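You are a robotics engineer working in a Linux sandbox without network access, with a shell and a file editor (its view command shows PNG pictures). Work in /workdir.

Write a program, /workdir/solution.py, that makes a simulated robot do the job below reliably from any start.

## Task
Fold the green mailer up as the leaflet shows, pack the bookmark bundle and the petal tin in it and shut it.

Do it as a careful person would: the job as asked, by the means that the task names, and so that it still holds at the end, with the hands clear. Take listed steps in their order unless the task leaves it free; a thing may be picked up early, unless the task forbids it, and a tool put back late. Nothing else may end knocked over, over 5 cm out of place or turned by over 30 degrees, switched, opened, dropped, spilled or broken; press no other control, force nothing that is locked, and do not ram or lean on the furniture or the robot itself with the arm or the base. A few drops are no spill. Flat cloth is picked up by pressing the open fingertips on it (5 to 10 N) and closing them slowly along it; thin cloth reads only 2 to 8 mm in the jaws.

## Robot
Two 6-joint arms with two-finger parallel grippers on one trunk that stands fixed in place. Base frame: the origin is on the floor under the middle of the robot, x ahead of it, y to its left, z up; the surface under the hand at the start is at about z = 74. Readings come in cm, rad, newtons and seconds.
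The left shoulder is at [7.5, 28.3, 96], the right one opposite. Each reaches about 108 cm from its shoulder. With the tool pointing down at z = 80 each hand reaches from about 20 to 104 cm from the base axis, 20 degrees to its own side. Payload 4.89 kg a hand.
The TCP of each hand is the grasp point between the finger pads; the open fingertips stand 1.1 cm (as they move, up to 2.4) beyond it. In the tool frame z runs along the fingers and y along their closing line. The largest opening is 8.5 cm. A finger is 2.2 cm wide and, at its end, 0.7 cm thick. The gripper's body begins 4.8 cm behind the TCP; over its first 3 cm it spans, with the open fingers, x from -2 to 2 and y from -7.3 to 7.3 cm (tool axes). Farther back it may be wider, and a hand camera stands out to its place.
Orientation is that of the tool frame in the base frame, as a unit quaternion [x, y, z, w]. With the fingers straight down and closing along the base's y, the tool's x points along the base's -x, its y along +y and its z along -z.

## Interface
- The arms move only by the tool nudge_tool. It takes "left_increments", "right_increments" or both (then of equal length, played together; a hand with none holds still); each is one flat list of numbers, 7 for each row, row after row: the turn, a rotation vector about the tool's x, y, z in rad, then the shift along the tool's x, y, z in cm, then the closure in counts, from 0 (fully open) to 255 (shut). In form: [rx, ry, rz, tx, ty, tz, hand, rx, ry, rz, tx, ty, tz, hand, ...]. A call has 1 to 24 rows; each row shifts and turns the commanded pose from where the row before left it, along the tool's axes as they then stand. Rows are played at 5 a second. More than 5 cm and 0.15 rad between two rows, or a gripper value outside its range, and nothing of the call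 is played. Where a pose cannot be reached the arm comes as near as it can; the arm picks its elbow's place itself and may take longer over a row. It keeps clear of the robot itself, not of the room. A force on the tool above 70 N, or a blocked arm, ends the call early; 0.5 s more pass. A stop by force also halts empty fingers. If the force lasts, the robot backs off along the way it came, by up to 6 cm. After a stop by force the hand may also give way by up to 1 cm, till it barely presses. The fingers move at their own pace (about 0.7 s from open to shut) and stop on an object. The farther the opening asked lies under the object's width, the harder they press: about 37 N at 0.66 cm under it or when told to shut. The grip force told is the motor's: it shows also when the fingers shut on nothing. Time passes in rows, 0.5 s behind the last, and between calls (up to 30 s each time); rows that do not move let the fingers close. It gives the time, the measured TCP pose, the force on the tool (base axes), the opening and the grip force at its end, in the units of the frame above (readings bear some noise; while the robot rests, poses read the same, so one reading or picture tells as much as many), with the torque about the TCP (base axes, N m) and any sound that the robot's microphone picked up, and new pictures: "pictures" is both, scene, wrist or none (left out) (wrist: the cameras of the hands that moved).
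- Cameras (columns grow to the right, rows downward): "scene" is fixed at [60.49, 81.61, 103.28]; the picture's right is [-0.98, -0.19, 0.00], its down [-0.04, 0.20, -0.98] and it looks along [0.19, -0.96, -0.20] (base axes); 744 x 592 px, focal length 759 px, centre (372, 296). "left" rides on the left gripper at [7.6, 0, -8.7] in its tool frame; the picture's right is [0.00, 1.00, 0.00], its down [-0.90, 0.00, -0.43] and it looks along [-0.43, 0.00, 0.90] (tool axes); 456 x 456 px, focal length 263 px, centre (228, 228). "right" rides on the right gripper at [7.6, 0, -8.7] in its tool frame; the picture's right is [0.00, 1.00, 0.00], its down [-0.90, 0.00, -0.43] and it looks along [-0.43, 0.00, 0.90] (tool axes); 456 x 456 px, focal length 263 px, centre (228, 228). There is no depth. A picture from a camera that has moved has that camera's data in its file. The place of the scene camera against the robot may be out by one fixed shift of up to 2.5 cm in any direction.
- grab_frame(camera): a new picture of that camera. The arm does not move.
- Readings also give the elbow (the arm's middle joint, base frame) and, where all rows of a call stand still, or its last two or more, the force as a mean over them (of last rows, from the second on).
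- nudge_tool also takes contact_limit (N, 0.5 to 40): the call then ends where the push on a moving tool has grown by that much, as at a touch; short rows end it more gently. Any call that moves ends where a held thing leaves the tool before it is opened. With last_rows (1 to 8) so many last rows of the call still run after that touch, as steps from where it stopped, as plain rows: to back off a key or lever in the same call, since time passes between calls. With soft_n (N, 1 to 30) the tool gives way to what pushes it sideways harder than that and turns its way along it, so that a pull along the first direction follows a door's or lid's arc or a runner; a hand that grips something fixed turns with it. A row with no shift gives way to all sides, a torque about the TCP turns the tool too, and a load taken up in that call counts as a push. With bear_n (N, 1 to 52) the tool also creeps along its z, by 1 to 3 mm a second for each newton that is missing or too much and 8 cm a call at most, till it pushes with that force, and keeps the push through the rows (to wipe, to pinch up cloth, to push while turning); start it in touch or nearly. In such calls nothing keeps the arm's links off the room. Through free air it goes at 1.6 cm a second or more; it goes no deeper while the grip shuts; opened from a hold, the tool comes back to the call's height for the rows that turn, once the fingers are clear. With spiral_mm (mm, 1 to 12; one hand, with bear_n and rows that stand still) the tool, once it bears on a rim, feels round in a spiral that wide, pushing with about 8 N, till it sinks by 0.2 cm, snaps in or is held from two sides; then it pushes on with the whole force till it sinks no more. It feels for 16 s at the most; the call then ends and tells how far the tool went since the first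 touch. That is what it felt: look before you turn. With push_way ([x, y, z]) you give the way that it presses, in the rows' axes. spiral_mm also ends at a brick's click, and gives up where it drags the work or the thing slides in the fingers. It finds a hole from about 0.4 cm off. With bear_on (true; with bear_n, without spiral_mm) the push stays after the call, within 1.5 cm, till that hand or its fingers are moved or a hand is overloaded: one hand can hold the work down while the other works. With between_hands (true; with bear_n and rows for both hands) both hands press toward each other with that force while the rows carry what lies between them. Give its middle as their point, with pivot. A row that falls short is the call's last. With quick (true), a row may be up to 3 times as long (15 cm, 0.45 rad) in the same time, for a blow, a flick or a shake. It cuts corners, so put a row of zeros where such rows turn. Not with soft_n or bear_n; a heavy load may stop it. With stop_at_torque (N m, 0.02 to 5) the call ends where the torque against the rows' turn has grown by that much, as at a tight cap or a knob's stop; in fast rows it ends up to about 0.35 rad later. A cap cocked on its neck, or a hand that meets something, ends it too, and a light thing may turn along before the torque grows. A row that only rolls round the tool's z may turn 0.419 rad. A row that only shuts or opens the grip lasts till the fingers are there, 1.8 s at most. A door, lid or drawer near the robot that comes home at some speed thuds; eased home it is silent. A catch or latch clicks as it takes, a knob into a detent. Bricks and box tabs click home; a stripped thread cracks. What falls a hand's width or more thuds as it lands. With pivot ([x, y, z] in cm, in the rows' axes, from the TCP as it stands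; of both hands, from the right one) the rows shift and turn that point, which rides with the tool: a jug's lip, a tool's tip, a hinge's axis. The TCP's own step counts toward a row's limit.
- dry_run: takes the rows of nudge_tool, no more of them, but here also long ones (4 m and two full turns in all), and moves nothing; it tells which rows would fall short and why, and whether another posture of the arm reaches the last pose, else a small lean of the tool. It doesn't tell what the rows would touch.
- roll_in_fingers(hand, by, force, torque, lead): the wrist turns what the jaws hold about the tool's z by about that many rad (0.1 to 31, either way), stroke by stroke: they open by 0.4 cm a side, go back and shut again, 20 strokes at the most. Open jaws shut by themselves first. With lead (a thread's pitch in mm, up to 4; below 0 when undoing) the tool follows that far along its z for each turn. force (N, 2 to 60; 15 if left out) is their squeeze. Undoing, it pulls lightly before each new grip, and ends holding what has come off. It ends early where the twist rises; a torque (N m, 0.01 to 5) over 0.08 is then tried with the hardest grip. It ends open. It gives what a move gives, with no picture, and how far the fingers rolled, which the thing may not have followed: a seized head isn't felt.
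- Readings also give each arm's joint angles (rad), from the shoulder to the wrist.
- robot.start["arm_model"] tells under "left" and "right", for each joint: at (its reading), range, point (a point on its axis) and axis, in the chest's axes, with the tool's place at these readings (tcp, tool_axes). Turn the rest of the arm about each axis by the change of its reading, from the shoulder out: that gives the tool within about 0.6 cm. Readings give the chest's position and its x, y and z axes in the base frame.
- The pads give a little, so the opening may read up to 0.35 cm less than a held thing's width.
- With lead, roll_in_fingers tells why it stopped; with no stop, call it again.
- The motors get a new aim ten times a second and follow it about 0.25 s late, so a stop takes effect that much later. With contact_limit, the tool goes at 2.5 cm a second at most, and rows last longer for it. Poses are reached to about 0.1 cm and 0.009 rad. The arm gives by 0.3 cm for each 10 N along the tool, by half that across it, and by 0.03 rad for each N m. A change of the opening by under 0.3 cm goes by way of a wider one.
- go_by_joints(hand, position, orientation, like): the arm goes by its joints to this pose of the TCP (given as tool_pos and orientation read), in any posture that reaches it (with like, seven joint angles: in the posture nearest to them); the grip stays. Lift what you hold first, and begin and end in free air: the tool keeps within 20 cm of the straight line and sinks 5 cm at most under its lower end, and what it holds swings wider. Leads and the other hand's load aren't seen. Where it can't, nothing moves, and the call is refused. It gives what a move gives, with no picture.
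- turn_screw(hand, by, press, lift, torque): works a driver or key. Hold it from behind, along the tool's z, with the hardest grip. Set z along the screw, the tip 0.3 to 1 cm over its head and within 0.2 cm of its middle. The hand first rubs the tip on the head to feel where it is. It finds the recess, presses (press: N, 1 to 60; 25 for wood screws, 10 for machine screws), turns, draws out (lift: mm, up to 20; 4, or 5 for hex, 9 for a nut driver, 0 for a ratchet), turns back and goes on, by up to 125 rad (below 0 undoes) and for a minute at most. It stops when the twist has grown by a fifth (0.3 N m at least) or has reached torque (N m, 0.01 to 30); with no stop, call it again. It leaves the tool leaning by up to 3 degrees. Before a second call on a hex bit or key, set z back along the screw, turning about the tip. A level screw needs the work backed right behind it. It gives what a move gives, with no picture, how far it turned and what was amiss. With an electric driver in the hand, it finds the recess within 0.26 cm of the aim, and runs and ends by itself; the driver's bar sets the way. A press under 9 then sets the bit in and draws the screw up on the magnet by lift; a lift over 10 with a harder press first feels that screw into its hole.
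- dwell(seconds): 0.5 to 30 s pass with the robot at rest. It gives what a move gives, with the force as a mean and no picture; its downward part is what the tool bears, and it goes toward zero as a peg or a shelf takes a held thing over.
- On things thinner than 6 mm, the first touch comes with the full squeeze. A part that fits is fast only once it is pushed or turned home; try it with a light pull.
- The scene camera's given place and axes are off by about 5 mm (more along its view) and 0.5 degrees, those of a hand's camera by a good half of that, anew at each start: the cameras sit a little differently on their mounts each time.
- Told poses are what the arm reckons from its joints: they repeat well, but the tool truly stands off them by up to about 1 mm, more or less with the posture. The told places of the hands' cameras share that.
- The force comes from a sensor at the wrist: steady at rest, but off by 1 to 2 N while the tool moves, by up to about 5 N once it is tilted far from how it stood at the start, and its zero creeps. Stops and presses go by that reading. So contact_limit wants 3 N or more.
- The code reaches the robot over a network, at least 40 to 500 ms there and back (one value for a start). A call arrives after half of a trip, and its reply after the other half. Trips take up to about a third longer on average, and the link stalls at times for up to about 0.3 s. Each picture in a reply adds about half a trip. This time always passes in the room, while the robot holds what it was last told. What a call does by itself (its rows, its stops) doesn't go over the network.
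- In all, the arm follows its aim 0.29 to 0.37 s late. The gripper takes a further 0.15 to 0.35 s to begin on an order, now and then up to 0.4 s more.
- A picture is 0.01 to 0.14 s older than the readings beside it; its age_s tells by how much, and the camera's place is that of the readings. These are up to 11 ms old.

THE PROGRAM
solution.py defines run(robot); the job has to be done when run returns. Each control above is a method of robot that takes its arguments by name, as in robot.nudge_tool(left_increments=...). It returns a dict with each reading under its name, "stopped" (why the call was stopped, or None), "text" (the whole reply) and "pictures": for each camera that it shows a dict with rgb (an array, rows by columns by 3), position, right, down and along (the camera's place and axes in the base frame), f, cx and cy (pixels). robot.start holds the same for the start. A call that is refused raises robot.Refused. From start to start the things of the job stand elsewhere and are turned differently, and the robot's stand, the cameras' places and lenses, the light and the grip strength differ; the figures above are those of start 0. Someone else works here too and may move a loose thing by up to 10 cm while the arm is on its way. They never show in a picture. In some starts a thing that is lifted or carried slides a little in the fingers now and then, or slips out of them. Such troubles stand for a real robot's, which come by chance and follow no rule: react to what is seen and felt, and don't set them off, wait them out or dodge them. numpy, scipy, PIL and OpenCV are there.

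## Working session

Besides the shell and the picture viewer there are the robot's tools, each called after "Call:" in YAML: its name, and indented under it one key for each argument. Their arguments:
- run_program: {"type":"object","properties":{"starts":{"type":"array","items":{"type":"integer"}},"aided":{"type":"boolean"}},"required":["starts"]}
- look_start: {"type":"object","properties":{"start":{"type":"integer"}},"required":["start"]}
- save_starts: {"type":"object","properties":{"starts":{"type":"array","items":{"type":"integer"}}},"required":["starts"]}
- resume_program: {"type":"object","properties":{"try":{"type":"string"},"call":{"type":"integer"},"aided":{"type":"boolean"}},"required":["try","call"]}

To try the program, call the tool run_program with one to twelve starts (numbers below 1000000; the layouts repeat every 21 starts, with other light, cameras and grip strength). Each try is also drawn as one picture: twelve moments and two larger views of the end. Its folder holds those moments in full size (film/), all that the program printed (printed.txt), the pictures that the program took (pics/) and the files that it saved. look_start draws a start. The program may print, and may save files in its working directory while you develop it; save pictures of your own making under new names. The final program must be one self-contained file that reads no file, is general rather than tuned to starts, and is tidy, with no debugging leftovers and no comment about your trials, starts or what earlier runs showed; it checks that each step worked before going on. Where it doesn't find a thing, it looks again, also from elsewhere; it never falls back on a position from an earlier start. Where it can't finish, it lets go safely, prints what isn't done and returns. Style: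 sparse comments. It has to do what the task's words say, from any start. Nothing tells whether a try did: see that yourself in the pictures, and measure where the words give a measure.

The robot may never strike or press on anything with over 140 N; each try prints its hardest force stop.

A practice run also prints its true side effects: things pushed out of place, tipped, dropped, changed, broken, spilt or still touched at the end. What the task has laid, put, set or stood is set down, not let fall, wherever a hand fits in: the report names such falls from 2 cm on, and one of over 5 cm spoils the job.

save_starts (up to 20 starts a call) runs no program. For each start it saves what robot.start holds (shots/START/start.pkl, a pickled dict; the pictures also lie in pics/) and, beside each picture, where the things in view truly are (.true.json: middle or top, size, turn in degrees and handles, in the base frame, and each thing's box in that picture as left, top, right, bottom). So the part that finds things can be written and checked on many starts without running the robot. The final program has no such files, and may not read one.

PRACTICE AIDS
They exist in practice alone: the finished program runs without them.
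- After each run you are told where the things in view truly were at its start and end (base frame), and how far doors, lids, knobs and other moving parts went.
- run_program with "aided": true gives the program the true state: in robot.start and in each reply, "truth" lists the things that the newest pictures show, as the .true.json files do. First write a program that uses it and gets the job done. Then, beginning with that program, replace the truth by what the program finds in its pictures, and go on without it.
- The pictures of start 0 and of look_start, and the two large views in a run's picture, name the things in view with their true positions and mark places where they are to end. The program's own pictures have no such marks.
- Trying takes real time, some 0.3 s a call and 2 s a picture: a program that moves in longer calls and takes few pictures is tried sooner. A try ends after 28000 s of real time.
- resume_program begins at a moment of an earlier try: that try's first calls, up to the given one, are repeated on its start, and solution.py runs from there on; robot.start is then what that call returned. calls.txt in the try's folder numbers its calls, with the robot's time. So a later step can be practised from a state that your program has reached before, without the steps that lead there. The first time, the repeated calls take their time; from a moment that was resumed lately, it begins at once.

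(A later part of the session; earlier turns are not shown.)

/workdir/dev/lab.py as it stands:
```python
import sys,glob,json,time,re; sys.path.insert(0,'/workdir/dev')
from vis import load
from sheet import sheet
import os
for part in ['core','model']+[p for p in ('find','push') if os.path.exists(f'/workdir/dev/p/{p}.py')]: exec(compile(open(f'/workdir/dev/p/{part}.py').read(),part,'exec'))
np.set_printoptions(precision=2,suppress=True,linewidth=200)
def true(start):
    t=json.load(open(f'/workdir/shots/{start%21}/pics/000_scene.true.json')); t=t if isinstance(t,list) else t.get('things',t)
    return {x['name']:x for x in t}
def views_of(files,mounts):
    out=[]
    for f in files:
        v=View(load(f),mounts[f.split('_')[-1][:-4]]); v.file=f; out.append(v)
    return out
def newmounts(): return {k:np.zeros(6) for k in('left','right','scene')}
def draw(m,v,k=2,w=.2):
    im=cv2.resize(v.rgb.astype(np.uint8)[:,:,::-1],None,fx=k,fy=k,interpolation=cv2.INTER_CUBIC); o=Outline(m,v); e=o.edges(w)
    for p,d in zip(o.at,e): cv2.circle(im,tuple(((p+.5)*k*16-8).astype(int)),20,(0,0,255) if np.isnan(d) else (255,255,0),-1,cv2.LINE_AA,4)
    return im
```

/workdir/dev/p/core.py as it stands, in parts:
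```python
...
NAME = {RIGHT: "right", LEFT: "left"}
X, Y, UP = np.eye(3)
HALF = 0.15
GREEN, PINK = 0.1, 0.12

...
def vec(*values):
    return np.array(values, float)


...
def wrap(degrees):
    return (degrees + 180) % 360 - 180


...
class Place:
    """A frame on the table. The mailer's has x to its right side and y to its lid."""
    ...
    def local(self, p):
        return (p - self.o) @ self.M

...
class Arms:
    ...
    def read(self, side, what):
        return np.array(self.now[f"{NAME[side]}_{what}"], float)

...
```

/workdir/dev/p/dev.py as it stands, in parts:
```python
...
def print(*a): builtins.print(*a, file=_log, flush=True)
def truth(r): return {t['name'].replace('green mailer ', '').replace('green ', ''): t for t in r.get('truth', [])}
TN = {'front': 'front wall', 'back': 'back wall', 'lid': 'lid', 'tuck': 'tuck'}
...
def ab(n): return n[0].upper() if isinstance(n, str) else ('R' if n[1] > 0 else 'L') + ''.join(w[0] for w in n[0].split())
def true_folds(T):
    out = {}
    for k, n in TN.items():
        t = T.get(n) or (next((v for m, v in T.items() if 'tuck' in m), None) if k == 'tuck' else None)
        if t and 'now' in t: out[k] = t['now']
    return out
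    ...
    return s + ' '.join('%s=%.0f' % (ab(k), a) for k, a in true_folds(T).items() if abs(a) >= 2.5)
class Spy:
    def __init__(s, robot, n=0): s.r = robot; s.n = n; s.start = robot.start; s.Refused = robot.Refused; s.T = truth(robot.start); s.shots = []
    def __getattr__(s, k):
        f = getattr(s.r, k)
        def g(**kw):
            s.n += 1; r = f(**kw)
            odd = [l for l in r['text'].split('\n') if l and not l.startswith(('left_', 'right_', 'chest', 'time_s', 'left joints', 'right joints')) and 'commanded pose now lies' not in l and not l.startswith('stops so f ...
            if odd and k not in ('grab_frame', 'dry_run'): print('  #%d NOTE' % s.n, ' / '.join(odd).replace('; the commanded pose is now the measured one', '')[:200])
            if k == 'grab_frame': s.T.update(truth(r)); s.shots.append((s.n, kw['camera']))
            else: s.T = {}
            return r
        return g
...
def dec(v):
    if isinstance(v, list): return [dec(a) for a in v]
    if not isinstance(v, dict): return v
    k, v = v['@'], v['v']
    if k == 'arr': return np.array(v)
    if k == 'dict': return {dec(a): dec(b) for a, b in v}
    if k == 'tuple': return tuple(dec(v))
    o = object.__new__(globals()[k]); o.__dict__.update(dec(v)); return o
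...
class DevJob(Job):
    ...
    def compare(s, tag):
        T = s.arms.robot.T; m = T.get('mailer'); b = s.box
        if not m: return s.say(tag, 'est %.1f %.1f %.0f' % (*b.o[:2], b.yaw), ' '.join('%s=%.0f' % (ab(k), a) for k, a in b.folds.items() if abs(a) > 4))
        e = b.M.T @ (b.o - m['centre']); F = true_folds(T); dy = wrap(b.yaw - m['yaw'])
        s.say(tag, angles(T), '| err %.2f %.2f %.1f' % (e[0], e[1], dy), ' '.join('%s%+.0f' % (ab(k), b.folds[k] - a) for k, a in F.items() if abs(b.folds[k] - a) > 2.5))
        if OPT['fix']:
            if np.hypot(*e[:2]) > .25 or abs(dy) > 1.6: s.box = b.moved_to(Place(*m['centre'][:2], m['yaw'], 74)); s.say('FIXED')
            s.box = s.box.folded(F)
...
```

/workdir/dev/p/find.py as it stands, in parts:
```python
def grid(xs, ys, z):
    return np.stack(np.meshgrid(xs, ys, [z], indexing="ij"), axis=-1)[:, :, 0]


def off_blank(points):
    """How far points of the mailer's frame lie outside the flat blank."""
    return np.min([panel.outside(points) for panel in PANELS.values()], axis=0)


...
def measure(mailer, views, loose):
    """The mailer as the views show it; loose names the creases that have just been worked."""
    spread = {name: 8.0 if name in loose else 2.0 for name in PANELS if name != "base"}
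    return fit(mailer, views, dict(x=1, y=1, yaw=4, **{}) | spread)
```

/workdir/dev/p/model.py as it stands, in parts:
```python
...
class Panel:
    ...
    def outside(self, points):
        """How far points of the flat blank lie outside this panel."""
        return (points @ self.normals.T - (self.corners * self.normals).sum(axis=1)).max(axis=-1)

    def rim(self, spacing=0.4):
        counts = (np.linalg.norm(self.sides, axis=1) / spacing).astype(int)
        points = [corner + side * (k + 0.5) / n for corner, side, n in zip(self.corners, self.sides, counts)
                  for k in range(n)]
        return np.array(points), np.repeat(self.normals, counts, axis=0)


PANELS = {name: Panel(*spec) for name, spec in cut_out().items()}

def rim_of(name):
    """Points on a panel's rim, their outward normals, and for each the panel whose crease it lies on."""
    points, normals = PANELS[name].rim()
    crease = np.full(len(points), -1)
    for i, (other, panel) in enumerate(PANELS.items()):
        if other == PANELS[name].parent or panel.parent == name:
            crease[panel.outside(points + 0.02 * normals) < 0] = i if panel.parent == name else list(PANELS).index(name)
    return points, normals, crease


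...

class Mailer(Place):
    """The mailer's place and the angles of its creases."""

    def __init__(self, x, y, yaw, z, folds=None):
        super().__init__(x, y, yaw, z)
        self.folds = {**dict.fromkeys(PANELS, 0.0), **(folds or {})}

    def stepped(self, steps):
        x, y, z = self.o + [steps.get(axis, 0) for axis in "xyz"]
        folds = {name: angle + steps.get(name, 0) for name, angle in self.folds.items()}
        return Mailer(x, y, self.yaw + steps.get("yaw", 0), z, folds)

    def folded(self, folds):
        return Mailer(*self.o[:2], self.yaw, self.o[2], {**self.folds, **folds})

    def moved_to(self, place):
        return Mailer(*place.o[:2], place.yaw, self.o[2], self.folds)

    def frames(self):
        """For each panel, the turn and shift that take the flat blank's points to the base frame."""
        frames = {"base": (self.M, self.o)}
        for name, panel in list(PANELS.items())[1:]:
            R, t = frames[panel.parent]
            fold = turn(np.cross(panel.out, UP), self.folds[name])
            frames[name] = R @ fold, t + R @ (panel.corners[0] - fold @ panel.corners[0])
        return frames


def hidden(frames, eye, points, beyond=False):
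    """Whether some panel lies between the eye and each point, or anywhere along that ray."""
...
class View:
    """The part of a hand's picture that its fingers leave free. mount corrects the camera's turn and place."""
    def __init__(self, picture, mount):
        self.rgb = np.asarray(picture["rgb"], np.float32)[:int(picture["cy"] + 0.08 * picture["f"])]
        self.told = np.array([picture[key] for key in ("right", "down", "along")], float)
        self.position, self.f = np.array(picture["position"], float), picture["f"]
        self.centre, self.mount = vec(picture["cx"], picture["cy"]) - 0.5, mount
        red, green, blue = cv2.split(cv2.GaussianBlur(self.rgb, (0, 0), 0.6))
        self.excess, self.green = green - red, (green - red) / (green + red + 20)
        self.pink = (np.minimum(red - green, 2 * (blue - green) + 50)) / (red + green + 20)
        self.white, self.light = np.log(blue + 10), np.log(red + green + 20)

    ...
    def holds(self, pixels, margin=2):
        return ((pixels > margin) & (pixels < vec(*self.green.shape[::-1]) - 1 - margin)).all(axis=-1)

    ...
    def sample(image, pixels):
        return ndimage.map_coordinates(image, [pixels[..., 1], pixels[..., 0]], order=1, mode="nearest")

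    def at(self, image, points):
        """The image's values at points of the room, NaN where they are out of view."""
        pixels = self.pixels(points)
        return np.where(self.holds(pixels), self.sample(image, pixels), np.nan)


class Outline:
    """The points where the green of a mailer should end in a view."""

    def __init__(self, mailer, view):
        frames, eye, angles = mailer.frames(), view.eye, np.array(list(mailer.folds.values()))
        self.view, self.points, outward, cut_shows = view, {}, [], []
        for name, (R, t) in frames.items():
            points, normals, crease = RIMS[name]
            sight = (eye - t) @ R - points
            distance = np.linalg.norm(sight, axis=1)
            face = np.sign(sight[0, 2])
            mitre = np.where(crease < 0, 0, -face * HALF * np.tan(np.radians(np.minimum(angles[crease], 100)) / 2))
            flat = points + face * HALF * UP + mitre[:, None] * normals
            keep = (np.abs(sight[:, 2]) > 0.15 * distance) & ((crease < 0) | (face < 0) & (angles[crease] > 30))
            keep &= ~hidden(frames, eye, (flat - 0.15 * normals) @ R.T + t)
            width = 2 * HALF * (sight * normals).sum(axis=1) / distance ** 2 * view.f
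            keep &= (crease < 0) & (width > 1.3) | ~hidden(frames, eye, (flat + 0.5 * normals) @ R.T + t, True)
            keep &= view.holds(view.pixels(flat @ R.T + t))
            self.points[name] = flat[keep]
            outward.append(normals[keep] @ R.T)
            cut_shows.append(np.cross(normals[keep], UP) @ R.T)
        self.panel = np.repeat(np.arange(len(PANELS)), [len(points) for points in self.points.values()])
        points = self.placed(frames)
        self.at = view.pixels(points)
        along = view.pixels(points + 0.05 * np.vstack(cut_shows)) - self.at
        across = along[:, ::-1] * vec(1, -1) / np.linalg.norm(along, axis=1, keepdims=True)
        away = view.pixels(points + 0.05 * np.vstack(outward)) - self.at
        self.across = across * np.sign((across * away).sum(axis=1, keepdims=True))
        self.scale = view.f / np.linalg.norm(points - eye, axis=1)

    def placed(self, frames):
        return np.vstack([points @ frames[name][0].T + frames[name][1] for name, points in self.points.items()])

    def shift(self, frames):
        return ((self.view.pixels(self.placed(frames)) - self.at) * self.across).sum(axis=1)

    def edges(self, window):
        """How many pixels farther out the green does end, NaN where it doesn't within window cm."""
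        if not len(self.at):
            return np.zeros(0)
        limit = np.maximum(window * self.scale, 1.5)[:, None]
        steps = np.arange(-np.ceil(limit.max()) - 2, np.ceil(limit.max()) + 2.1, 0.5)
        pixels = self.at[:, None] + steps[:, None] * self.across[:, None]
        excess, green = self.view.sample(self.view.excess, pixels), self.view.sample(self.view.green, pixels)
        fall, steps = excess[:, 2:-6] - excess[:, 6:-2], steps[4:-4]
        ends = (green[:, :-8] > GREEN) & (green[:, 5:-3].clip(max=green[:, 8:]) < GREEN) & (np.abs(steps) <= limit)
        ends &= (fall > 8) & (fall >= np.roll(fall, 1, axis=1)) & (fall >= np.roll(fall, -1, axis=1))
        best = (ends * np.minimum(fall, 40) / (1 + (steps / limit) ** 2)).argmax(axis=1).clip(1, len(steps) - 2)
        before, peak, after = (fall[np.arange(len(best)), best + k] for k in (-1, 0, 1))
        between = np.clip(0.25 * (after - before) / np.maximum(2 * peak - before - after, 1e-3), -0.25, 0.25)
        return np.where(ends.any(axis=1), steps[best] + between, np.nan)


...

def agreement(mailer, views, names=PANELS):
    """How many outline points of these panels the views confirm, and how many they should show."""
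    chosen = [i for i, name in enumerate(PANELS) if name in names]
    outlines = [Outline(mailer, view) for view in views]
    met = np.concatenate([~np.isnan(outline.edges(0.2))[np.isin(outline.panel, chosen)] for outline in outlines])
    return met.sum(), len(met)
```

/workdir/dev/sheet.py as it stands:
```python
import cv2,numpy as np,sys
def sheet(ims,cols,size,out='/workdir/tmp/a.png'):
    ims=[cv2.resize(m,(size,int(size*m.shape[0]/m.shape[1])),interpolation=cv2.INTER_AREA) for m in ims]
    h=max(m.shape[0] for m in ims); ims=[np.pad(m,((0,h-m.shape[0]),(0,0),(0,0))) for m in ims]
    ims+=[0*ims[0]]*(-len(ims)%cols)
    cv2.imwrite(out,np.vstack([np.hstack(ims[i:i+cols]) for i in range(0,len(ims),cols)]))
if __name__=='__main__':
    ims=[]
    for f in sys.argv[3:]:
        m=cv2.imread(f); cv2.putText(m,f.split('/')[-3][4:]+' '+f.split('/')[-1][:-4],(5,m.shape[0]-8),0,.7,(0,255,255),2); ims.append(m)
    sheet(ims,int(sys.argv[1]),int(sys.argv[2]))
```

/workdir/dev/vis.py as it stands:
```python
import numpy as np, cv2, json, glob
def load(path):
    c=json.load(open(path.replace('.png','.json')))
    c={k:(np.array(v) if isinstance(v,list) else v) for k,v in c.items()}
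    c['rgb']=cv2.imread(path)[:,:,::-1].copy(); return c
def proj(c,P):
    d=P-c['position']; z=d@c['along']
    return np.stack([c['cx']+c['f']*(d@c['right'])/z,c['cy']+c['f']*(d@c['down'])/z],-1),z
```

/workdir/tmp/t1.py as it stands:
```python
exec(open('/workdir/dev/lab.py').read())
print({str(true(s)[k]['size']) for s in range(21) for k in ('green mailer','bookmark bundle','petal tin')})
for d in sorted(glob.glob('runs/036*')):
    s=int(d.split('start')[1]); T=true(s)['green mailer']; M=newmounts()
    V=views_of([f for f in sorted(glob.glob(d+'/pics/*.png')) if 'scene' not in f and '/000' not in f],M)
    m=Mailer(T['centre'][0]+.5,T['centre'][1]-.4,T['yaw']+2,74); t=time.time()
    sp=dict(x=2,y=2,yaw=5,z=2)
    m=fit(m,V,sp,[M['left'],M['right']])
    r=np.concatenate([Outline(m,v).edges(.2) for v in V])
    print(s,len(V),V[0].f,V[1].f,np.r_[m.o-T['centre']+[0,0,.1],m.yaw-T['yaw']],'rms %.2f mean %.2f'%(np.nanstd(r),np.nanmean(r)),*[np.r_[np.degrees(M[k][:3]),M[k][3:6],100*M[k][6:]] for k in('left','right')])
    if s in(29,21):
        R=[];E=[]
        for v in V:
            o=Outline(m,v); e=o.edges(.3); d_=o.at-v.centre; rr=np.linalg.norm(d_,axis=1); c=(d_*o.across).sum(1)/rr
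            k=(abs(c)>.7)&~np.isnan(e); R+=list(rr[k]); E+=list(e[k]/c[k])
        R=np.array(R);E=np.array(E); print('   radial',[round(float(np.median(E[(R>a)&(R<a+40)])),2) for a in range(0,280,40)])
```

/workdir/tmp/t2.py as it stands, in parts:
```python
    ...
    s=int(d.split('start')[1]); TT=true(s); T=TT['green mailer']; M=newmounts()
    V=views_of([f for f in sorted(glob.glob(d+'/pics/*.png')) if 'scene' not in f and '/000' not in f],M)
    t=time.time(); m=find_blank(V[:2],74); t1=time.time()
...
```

```bash
cd /workdir; cat >> dev/lab.py <<'E'
_src=open('/workdir/dev/p/dev.py').read(); exec(_src[_src.index('def truth'):_src.index('class Spy')]); exec(_src[_src.index('def enc'):_src.index('OPT =')])
def looks(d):
    calls=[int(l.split()[0]) for l in open(d+'/calls.txt') if 'grab_frame' in l]; pics=[f for f in sorted(glob.glob(d+'/pics/*.png')) if '/000_' not in f]
    of=dict(zip(calls[::-1],pics[::-1])); out=[]
    for f in sorted(glob.glob(d+'/look_*.json')):
        L=dec(json.load(open(f))); M={NAME[k]:v for k,v in L['mounts'].items()}
        L['files']=[of[n] for n,c in L['shots'] if c!='scene']; L['views']=views_of(L['files'],M); L['n']=f[-8:-5]; out.append(L)
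    return out
def errs(b,T):
    m=T.get('mailer'); F=true_folds(T)
    s='no truth'
    if m: e=b.M.T@(b.o-m['centre']); s='%.2f %.2f %.1f'%(e[0],e[1],wrap(b.yaw-m['yaw']))
    return s+' '+' '.join('%s%+.0f'%(ab(k),b.folds[k]-a) for k,a in F.items() if abs(b.folds[k]-a)>2.5)
E
cat > tmp/t3.py <<'E'
exec(open('/workdir/dev/lab.py').read())
LL=looks('runs/037_start34'); ims=[]
for L in LL:
    print(L['n'],L['name'],errs(L['after'],L['truth']),agreement(L['after'],L['views']),' '.join('%s=%.0f'%(ab(k),L['after'].folds[k]) for k in('front','back','lid','tuck')))
for i in (2,5,7,8,9,11):
    L=LL[i]; ims+=[draw(L['after'],v)[:, 130:-130] for v in L['views']]
sheet(ims,3,520)
E
python3 tmp/t3.py
```

```text
055 raise_front -0.07 -0.07 0.2  (np.int64(524), 552) F=75 B=0 L=-0 T=0
064 tow 0.15 -0.11 -0.1  (np.int64(553), 593) F=71 B=-0 L=1 T=1
077 raise_back 0.19 -0.11 -0.1 F+11 (np.int64(376), 519) F=68 B=66 L=1 T=-1
086 tow -0.09 -0.01 -0.5  (np.int64(483), 527) F=57 B=62 L=0 T=-0
100 turn_ears_of -0.06 -0.03 -0.3  (np.int64(417), 450) F=75 B=58 L=1 T=-0
114 turn_ears_of -0.17 -0.05 0.1 F+3 (np.int64(454), 511) F=76 B=57 L=-0 T=-0
134 square_walls -0.06 -0.06 0.0 Lbe+4 (np.int64(80), 198) F=86 B=85 L=0 T=0
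163 roll_sides 0.07 0.35 0.6 Ro+4 Rt+10 Ri-9 Lt+9 Li-8 (np.int64(158), 577) F=91 B=86 L=1 T=1
177 pack 0.01 0.85 0.1 Ro+3 (np.int64(172), 575) F=91 B=87 L=0 T=0
190 pack 0.02 0.90 0.0 Ro+3 (np.int64(189), 571) F=91 B=89 L=-1 T=-1
212 fold_wings 0.04 0.10 -0.2 Ro+3 (np.int64(115), 528) F=91 B=89 L=1 T=41
224 shut_lid 0.08 -0.01 0.1 Ro+4 (np.int64(162), 459) F=91 B=91 L=92 T=87
```

View /workdir/tmp/a.png

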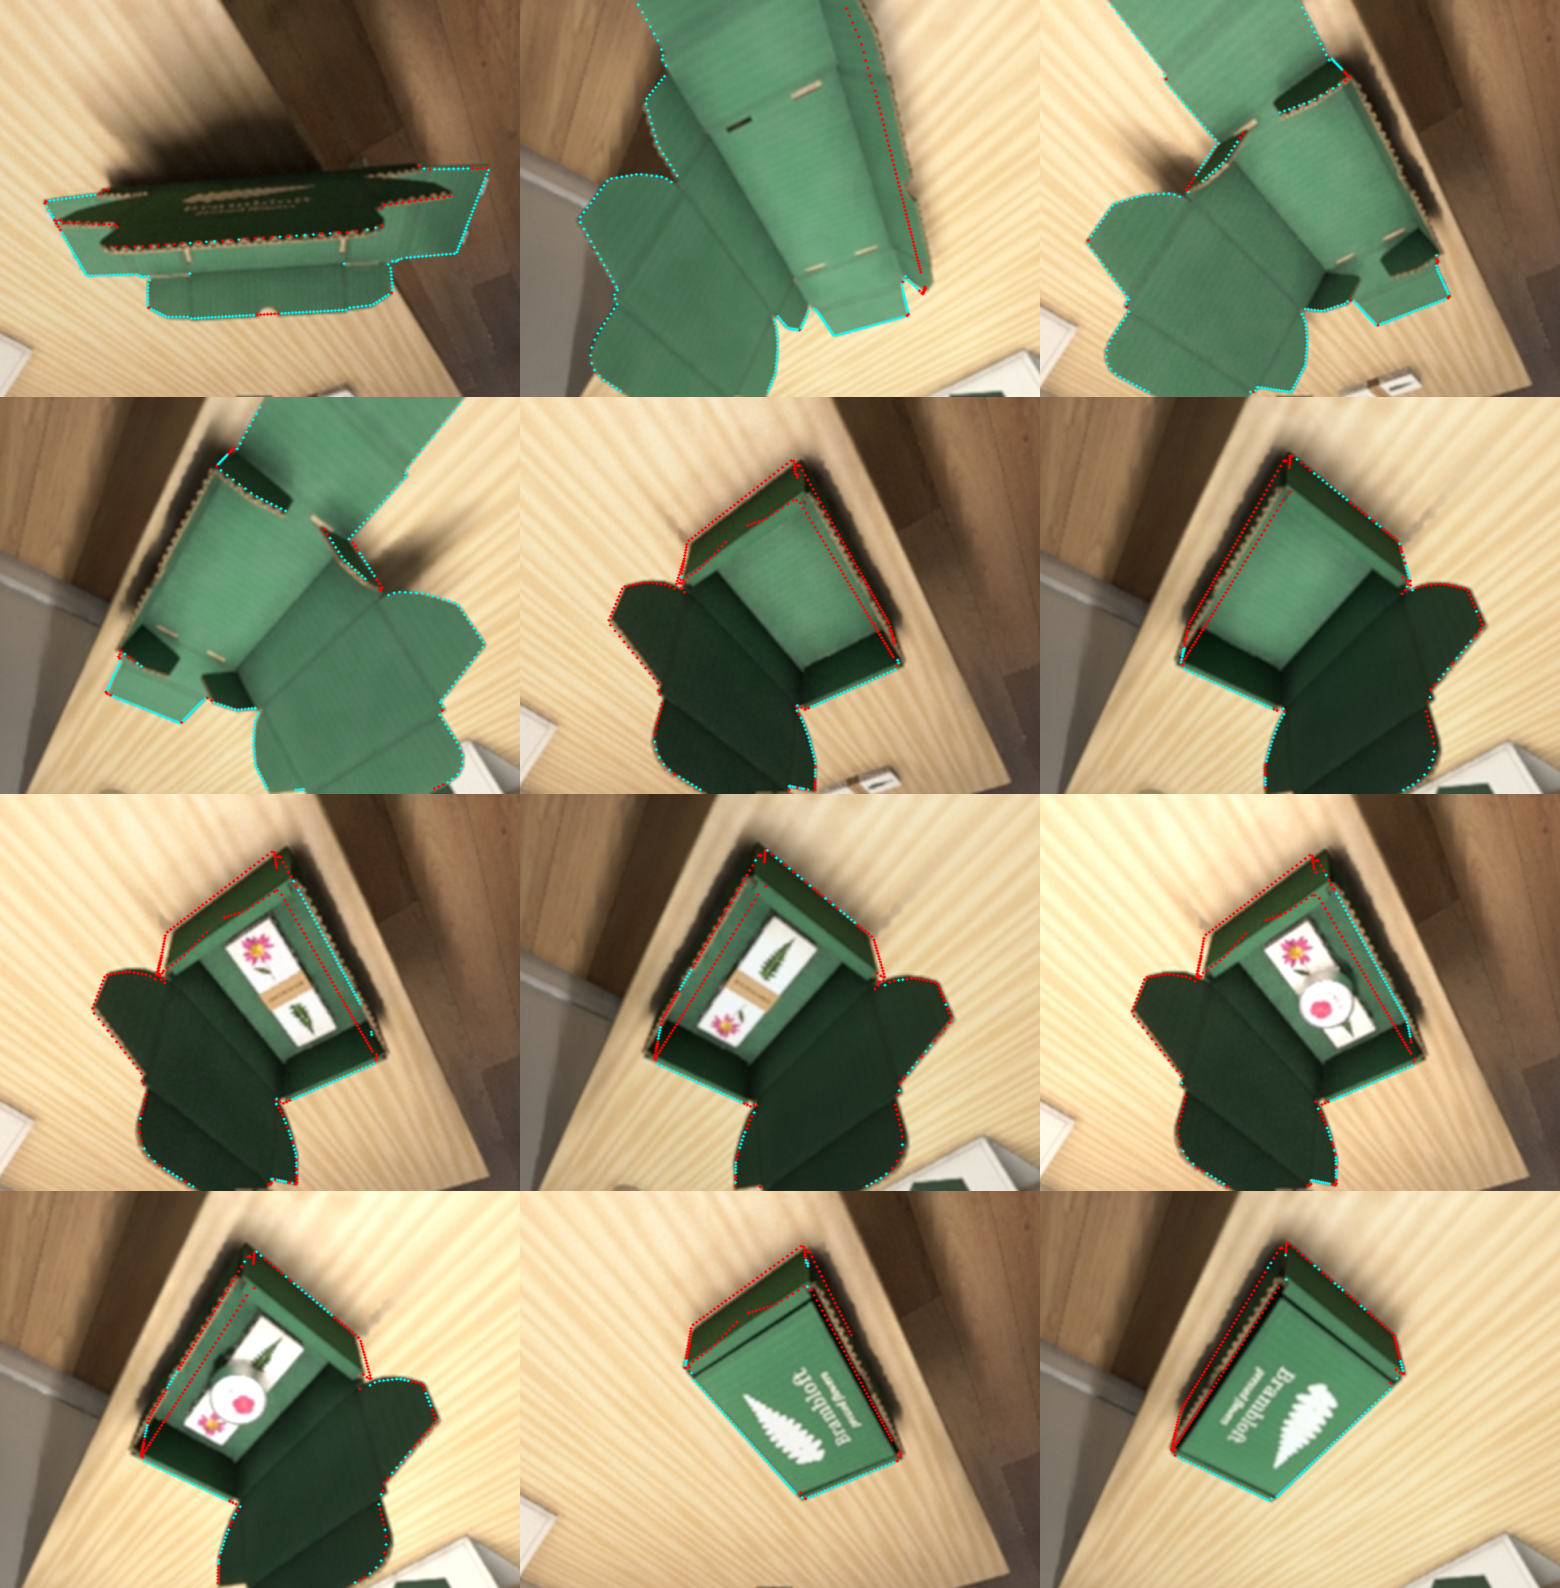

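```bash
cd /workdir; cat > tmp/t4.py <<'E'
exec(open('/workdir/dev/lab.py').read())
LL=looks('runs/037_start34')
def truebox(L):
    m=L['truth']['mailer']; return L['after'].moved_to(Place(*m['centre'][:2],m['yaw'],74)).folded(true_folds(L['truth']))
names=list(PANELS)
for i,ps in ((0,[('inner',1),'lid']),(5,[('wing',1)]),(7,[('wing',1),('outer',1),('top',-1),'front'])):
    L=LL[i]; b=truebox(L)
    for v in L['views']:
        o=Outline(b,v); st=np.arange(-5,5.1,1)
        for p in ps:
            k=np.flatnonzero(o.panel==names.index(p))
            if not len(k): continue
            k=k[len(k)//2-1:len(k)//2+2]; px=o.at[k,None]+st[:,None]*o.across[k,None]
            print(i,v.file[-9:-4],ab(p),*[' '.join('%d'%x for x in v.sample(v.rgb[...,c],px).mean(0))+' |' for c in (0,1)])
E
python3 tmp/t4.py
```

```text
0 right Ri 113 114 117 123 150 202 242 253 253 253 253 | 163 164 164 162 173 206 231 233 228 225 224 |
0 right L 109 112 118 124 136 163 210 239 245 244 241 | 154 154 155 154 157 172 204 222 221 217 213 |
0 _left Ri 96 96 98 104 124 164 201 217 221 221 222 | 148 148 147 146 150 168 187 193 192 193 195 |
0 _left L 100 102 105 111 124 145 177 201 209 205 201 | 147 145 144 144 147 157 178 195 199 196 193 |
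5 right Rw 88 92 95 108 160 219 247 250 249 251 250 | 127 128 126 125 158 203 223 224 221 222 222 |
5 _left Rw 79 82 91 124 181 225 241 242 243 242 241 | 122 121 122 140 181 215 224 223 222 221 220 |
7 right Rw 38 39 40 41 46 67 135 207 235 240 241 | 50 50 51 50 48 61 120 187 214 217 216 |
7 right Ro 39 40 53 99 146 166 170 175 182 191 197 | 49 46 52 87 125 140 142 146 153 160 165 |
7 right Lt 29 38 59 81 105 152 205 224 225 226 227 | 55 66 91 111 123 152 187 197 195 195 196 |
7 right F 102 99 117 98 55 25 18 17 18 19 19 | 79 75 94 81 48 31 32 35 38 39 40 |
7 _left Rw 35 43 80 150 208 231 235 235 236 235 234 | 49 50 79 142 194 213 214 213 213 212 211 |
7 _left Ro 55 64 77 90 110 145 187 220 232 232 229 | 63 65 71 78 96 130 170 201 211 208 203 |
7 _left Lt 71 73 76 76 75 71 63 56 77 110 154 | 106 110 113 113 111 104 88 71 79 103 140 |
7 _left F 75 110 136 134 107 87 78 76 75 75 76 | 67 96 124 133 124 117 116 116 116 116 116 |
```

```bash
cd /workdir; cat > tmp/t5.py <<'E'
exec(open('/workdir/dev/lab.py').read())
A=[]
fs=[(s,f'shots/{s}/pics/000_{c}.png') for s in range(21) for c in('left','right')]+[(int(d.split('start')[1]),f) for d in glob.glob('runs/036*') for f in glob.glob(d+'/pics/001*.png')]
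for s,f in fs:
    v=View(load(f),np.zeros(6)); T=true(s)['green mailer']; b=Place(*T['centre'][:2],T['yaw'],74)
    c=grid(np.arange(67,100),np.arange(-45,45),74).reshape(-1,3); off=off_blank(b.local(c)); g=v.at(v.green,c)
    i,o=g[off<-1],g[off>3]
    if np.isfinite(i).sum()>30 and np.isfinite(o).sum()>30 and s!=7: A.append((np.nanpercentile(i,10),np.nanmedian(i),np.nanmedian(o),np.nanpercentile(o,85)))
A=np.array(A); print(len(A)); print(A.min(0),np.median(A,0),A.max(0))
E
python3 tmp/t5.py
```

```text
39
[ 0.13  0.15 -0.11 -0.1 ] [ 0.17  0.18 -0.07 -0.06] [ 0.21  0.23 -0.03 -0.01]
```

```bash
cd /workdir; python3 - <<'E'
s=open('dev/p/core.py').read()
s=s.replace("GREEN, PINK = 0.1, 0.12","GREEN, PINK = 0.06, 0.12")
open('dev/p/core.py','w').write(s)
s=open('dev/p/model.py').read()
s=s.replace('''        self.excess, self.green = green - red, (green - red) / (green + red + 20)
''','''        self.green = (green - red) / (green + red + 20)
        ratios = (red / (green + 1))[self.green > 2 * GREEN]
        self.foreign = red - green * (np.median(ratios) if ratios.size else 0.7)
        self.apart = self.foreign / (0.15 * green + 6)
''')
a=s.index("        excess, green = self.view.sample"); b=s.index("        between = np.clip")
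s=s[:a]+'''        foreign, apart = self.view.sample(self.view.foreign, pixels), self.view.sample(self.view.apart, pixels)
        rise, steps = foreign[:, 6:-2] - foreign[:, 2:-6], steps[4:-4]
        ends = (apart[:, :-8] < 1) & (apart[:, 5:-3].clip(min=apart[:, 8:]) > 1) & (np.abs(steps) <= limit)
        ends &= (rise > 5) & (rise >= np.roll(rise, 1, axis=1)) & (rise >= np.roll(rise, -1, axis=1))
        best = (ends * np.minimum(rise, 30) / (1 + (steps / limit) ** 2)).argmax(axis=1).clip(1, len(steps) - 2)
        before, peak, after = (rise[np.arange(len(best)), best + k] for k in (-1, 0, 1))
'''+s[b:]
open('dev/p/model.py','w').write(s)
E
cat > tmp/t3.py <<'E'
exec(open('/workdir/dev/lab.py').read())
LL=looks('runs/037_start34'); ims=[]
for L in LL:
    ex=(L['args'] or [None])[0] or {}
    ex={k:{'top':81,'inner':98}.get(k[0],a) for k,a in ex.items()}
    t=time.time(); b=L['fit']=measure(L['before'].folded(ex),L['views'],ex)
    print(L['n'],L['name'],errs(b,L['truth']),'%d/%d'%agreement(b,L['views']),' '.join('%s=%.0f'%(ab(k),b.folds[k]) for k in('front','back','lid','tuck')),'%.1fs'%(time.time()-t))
for i in (6,7,10,11):
    L=LL[i]; ims+=[draw(L['fit'],v)[:, 130:-130] for v in L['views']]
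sheet(ims[:6],3,520)
E
python3 tmp/t3.py; python3 tmp/t1.py | grep -v radial | cut -c1-110
```

```text
055 raise_front -0.06 -0.02 0.3  532/555 F=75 B=-0 L=1 T=0 0.5s
064 tow 0.14 -0.12 -0.1  532/593 F=71 B=-0 L=1 T=0 0.5s
077 raise_back 0.20 -0.09 -0.1 F+12 383/516 F=69 B=66 L=-0 T=1 0.5s
086 tow -0.11 0.05 -0.3 Lfe-4 483/529 F=57 B=63 L=-0 T=-0 0.4s
100 turn_ears_of -0.05 -0.04 -0.3  431/453 F=75 B=57 L=0 T=-0 0.4s
114 turn_ears_of -0.10 0.03 0.4  458/511 F=74 B=58 L=-1 T=0 0.5s
134 square_walls -0.06 -0.05 0.0  115/199 F=86 B=86 L=1 T=0 0.3s
163 roll_sides -0.21 0.04 0.1  271/559 F=91 B=84 L=2 T=0 0.5s
177 pack -0.23 0.07 -0.5  274/536 F=91 B=84 L=1 T=0 0.5s
190 pack -0.19 0.04 -0.7  298/549 F=91 B=85 L=0 T=0 0.5s
212 fold_wings -0.21 -0.39 -0.2 Rw-3 Lo+3 212/390 F=89 B=88 L=-1 T=41 0.5s
224 shut_lid 0.04 -0.25 0.0 Ro+3 199/338 F=89 B=88 L=91 T=87 0.5s
{'[13.0, 4.5, 1.7]', '[5.2, 5.2, 1.9]', '[18.6, 11.3, 0.3]'}
21 9 263.1 263.1 [ 0.04  0.   -0.11 -0.38] rms 0.46 mean 0.13 [-0.3  -0.03 -0.09 -0.04  0.17  0.1 ] [-0.23 -0.
23 8 263.1 263.1 [ 0.07 -0.04 -0.02 -0.18] rms 0.56 mean 0.22 [ 0.22  0.08 -0.07 -0.14  0.14  0.32] [ 0.4   0.
24 8 263.1 263.1 [ 0.01  0.07 -0.18  0.36] rms 0.42 mean 0.16 [-0.01  0.27  0.17  0.15 -0.1  -0.25] [ 0.07 -0.
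28 6 263.1 263.1 [-0.01 -0.   -0.06  0.25] rms 0.27 mean 0.04 [0. 0. 0. 0. 0. 0.] [ 0.16  0.05  0.09  0.32  0.
29 8 263.1 263.1 [-0.17 -0.07 -0.39  0.69] rms 0.49 mean 0.14 [-0.43 -0.02  0.02  0.04 -0.02 -0.39] [-0.22 -0.
31 9 263.1 263.1 [ 0.02  0.01 -0.2  -0.44] rms 0.47 mean 0.16 [-0.21  0.37  0.21 -0.21 -0.21  0.01] [-0.06 -0.
37 8 263.1 263.1 [ 0.14  0.13 -0.05 -0.03] rms 0.52 mean 0.20 [ 0.09 -0.09 -0.45  0.25 -0.22  0.44] [-0.12  0.
38 10 263.1 263.1 [-0.02  0.04 -0.06  0.48] rms 0.46 mean 0.11 [ 0.22  0.1   0.07  0.23 -0.21  0.53] [ 0.08  0
```

View /workdir/tmp/a.png

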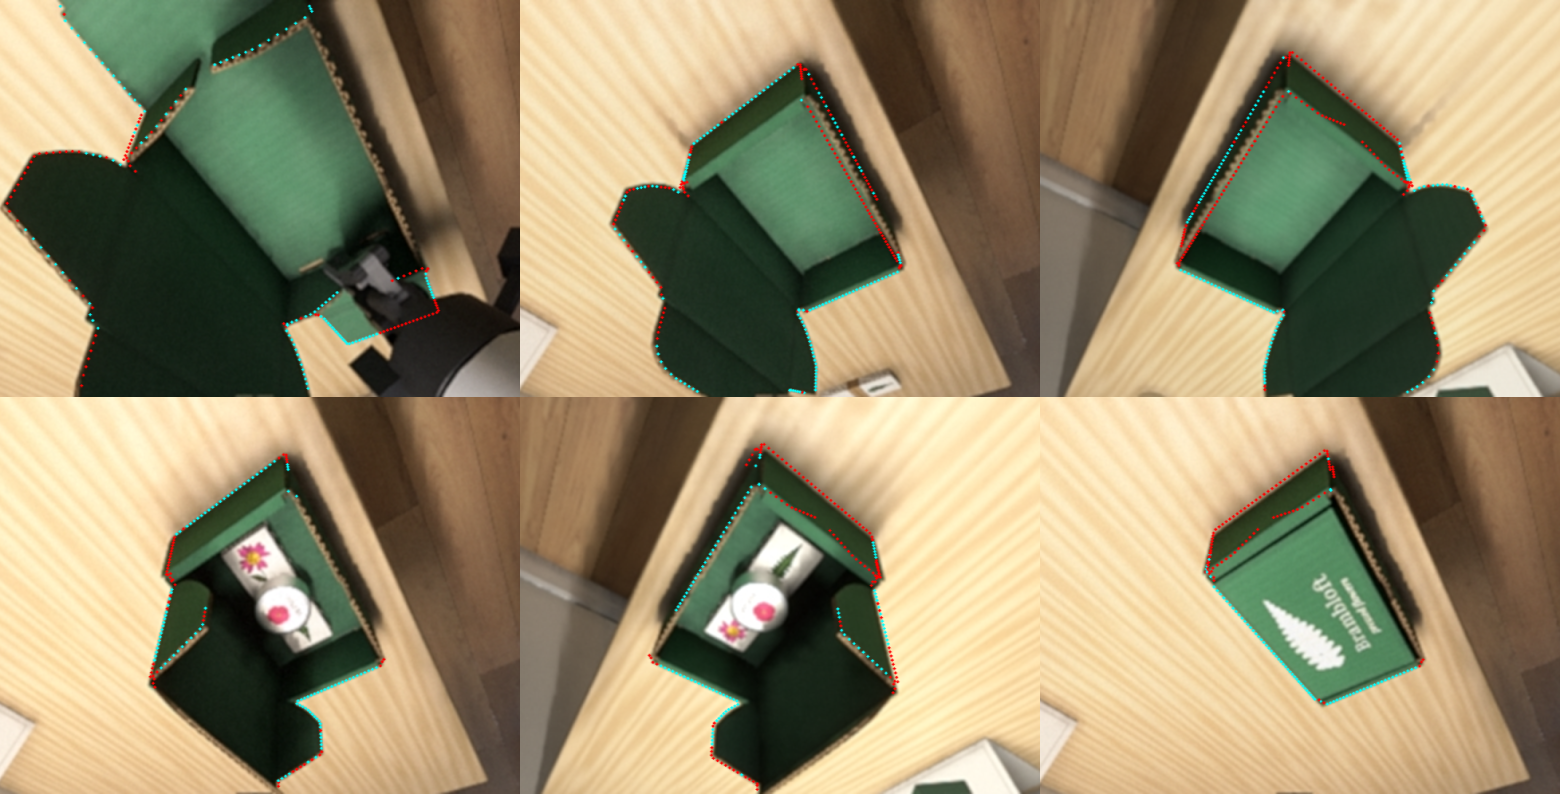

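```bash
cd /workdir; python3 - <<'E'
s=open('dev/p/model.py').read()
a=s.index('def rim_of'); b=s.index('class Mailer')
s=s[:a]+'''def all_rims():
    """Points on the panels' rims: their panel, place and outward normal, and whose crease they lie on, if any."""
    rims = []
    for i, (name, panel) in enumerate(PANELS.items()):
        points, normals = panel.rim()
        crease = np.full(len(points), -1)
        for j, (other, neighbour) in enumerate(PANELS.items()):
            if other == panel.parent or neighbour.parent == name:
                crease[neighbour.outside(points + 0.02 * normals) < 0] = max(i, j)
        rims.append((np.full(len(points), i), points, normals, crease))
    return [np.concatenate(column) for column in zip(*rims)]


RIM_PANEL, RIM, RIM_NORMAL, RIM_CREASE = all_rims()


def carried(frames, panel, points, shifted=True):
    """Points of the flat blank, each carried along by its panel."""
    R, t = (np.array(column)[panel] for column in zip(*frames.values()))
    return np.einsum("nij,nj->ni", R, points) + shifted * t


'''+s[b:]
a=s.index('class Outline'); b=s.index('    def edges(self')
s=s[:a]+'''class Outline:
    """The points where the green of a mailer should end in a view: at its silhouette and beside its cut edges."""

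    def __init__(self, mailer, view):
        def blocked(points, beyond=False):
            return hidden(frames, view.eye, carried(frames, RIM_PANEL, points), beyond)

        self.view, frames = view, mailer.frames()
        sight = np.array([(view.eye - t) @ R for R, t in frames.values()])[RIM_PANEL] - RIM
        distance = np.linalg.norm(sight, axis=1)
        face, bend = np.sign(sight[:, 2:]), np.array(list(mailer.folds.values()))[RIM_CREASE] * (RIM_CREASE >= 0)
        cut = (RIM_CREASE < 0) & (2 * HALF * (sight * RIM_NORMAL).sum(axis=1) * view.f > distance ** 2)
        corner = RIM + face * HALF * (UP - np.tan(np.radians(np.minimum(bend, 100)) / 2)[:, None] * RIM_NORMAL)
        free = ~cut & (np.abs(sight[:, 2]) > 0.15 * distance) & ((RIM_CREASE < 0) | (face[:, 0] < 0) & (bend > 30))
        free &= ~blocked(corner - 0.15 * RIM_NORMAL) & ~blocked(corner + 0.5 * RIM_NORMAL, True)
        cut &= ~blocked(RIM + 0.15 * RIM_NORMAL)
        kinds = [(free, corner, RIM_NORMAL)]
        kinds += [(cut & blocked(RIM + s * 3 * HALF * UP, True), RIM + s * HALF * UP, 0 * RIM - s * UP) for s in (1, -1)]
        keep, points, outward = (np.concatenate(column) for column in zip(*kinds))
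        panel, tangent = np.tile(RIM_PANEL, 3), np.tile(np.cross(RIM_NORMAL, UP), (3, 1))
        keep &= view.holds(view.pixels(carried(frames, panel, points)))
        self.panel, self.points = panel[keep], points[keep]
        self.at = self.pixels(frames)
        along, away = (self.pixels(frames, 0.05 * step[keep]) - self.at for step in (tangent, outward))
        across = along[:, ::-1] * vec(1, -1) / np.linalg.norm(along, axis=1, keepdims=True)
        self.across = across * np.sign((across * away).sum(axis=1, keepdims=True))
        self.scale = view.f / np.tile(distance, 3)[keep]

    def pixels(self, frames, step=0.0):
        return self.view.pixels(carried(frames, self.panel, self.points + step))

    def shift(self, frames):
        return ((self.pixels(frames) - self.at) * self.across).sum(axis=1)

'''+s[b:]
s=s.replace('''def carried(frames, panel, points, shifted=True):''','def carried(frames, panel, points):').replace("+ shifted * t","+ t")
s=s.replace("        self.apart = self.foreign / (0.15 * green + 6)\n","        self.apart = self.foreign / (0.17 * green + 8)\n")
s=s.replace("(apart[:, 5:-3].clip(min=apart[:, 8:]) > 1)","(apart[:, 5:-3].clip(min=apart[:, 8:]) > 0.8)")
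a=s.index('def agreement')
s=s[:a]+'''def agreement(mailer, views, names=PANELS, window=0.2):
    """How many outline points of these panels the views confirm, and how many they should show."""
    chosen = [i for i, name in enumerate(PANELS) if name in names]
    outlines = [Outline(mailer, view) for view in views]
    met = np.concatenate([~np.isnan(outline.edges(window))[np.isin(outline.panel, chosen)] for outline in outlines])
    return met.sum(), len(met)
'''
open('dev/p/model.py','w').write(s)
E
python3 tmp/t3.py; python3 tmp/t1.py | grep -v radial | cut -c1-70
```

```text
055 raise_front -0.12 -0.04 0.1  617/645 F=74 B=-0 L=1 T=0 0.4s
064 tow 0.14 -0.12 -0.1  549/604 F=71 B=-0 L=1 T=0 0.4s
077 raise_back 0.21 -0.08 -0.1 F+12 498/643 F=69 B=65 L=1 T=1 0.4s
086 tow -0.12 0.06 -0.4  496/526 F=57 B=63 L=-0 T=-0 0.4s
100 turn_ears_of -0.06 -0.05 -0.4  568/612 F=75 B=57 L=0 T=-0 0.4s
114 turn_ears_of -0.09 0.03 0.5  627/713 F=75 B=57 L=-1 T=0 0.4s
134 square_walls -0.11 -0.07 -0.1  215/316 F=87 B=86 L=1 T=0 0.2s
163 roll_sides -0.21 0.10 0.1  423/589 F=85 B=84 L=1 T=1 0.4s
177 pack -0.21 -0.02 -0.6  439/607 F=87 B=83 L=1 T=1 0.4s
190 pack -0.20 -0.01 -0.6  459/596 F=86 B=84 L=0 T=1 0.4s
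212 fold_wings -0.13 -0.43 -0.3  453/641 F=90 B=89 L=-1 T=41 0.4s
224 shut_lid -0.20 -0.23 -0.0  325/450 F=89 B=88 L=91 T=87 0.4s
{'[13.0, 4.5, 1.7]', '[18.6, 11.3, 0.3]', '[5.2, 5.2, 1.9]'}
21 9 263.1 263.1 [ 0.03 -0.   -0.11 -0.38] rms 0.46 mean 0.13 [-0.3  -
23 8 263.1 263.1 [ 0.07 -0.04 -0.02 -0.18] rms 0.56 mean 0.21 [ 0.22  
24 8 263.1 263.1 [ 0.01  0.07 -0.18  0.36] rms 0.42 mean 0.15 [-0.01  
28 6 263.1 263.1 [-0.01 -0.   -0.06  0.25] rms 0.27 mean 0.04 [0. 0. 0
29 8 263.1 263.1 [-0.17 -0.08 -0.39  0.69] rms 0.49 mean 0.14 [-0.43 -
31 9 263.1 263.1 [ 0.02  0.01 -0.21 -0.44] rms 0.48 mean 0.16 [-0.21  
37 8 263.1 263.1 [ 0.14  0.13 -0.07 -0.03] rms 0.52 mean 0.19 [ 0.09 -
38 10 263.1 263.1 [-0.02  0.04 -0.06  0.49] rms 0.46 mean 0.11 [ 0.21 
```

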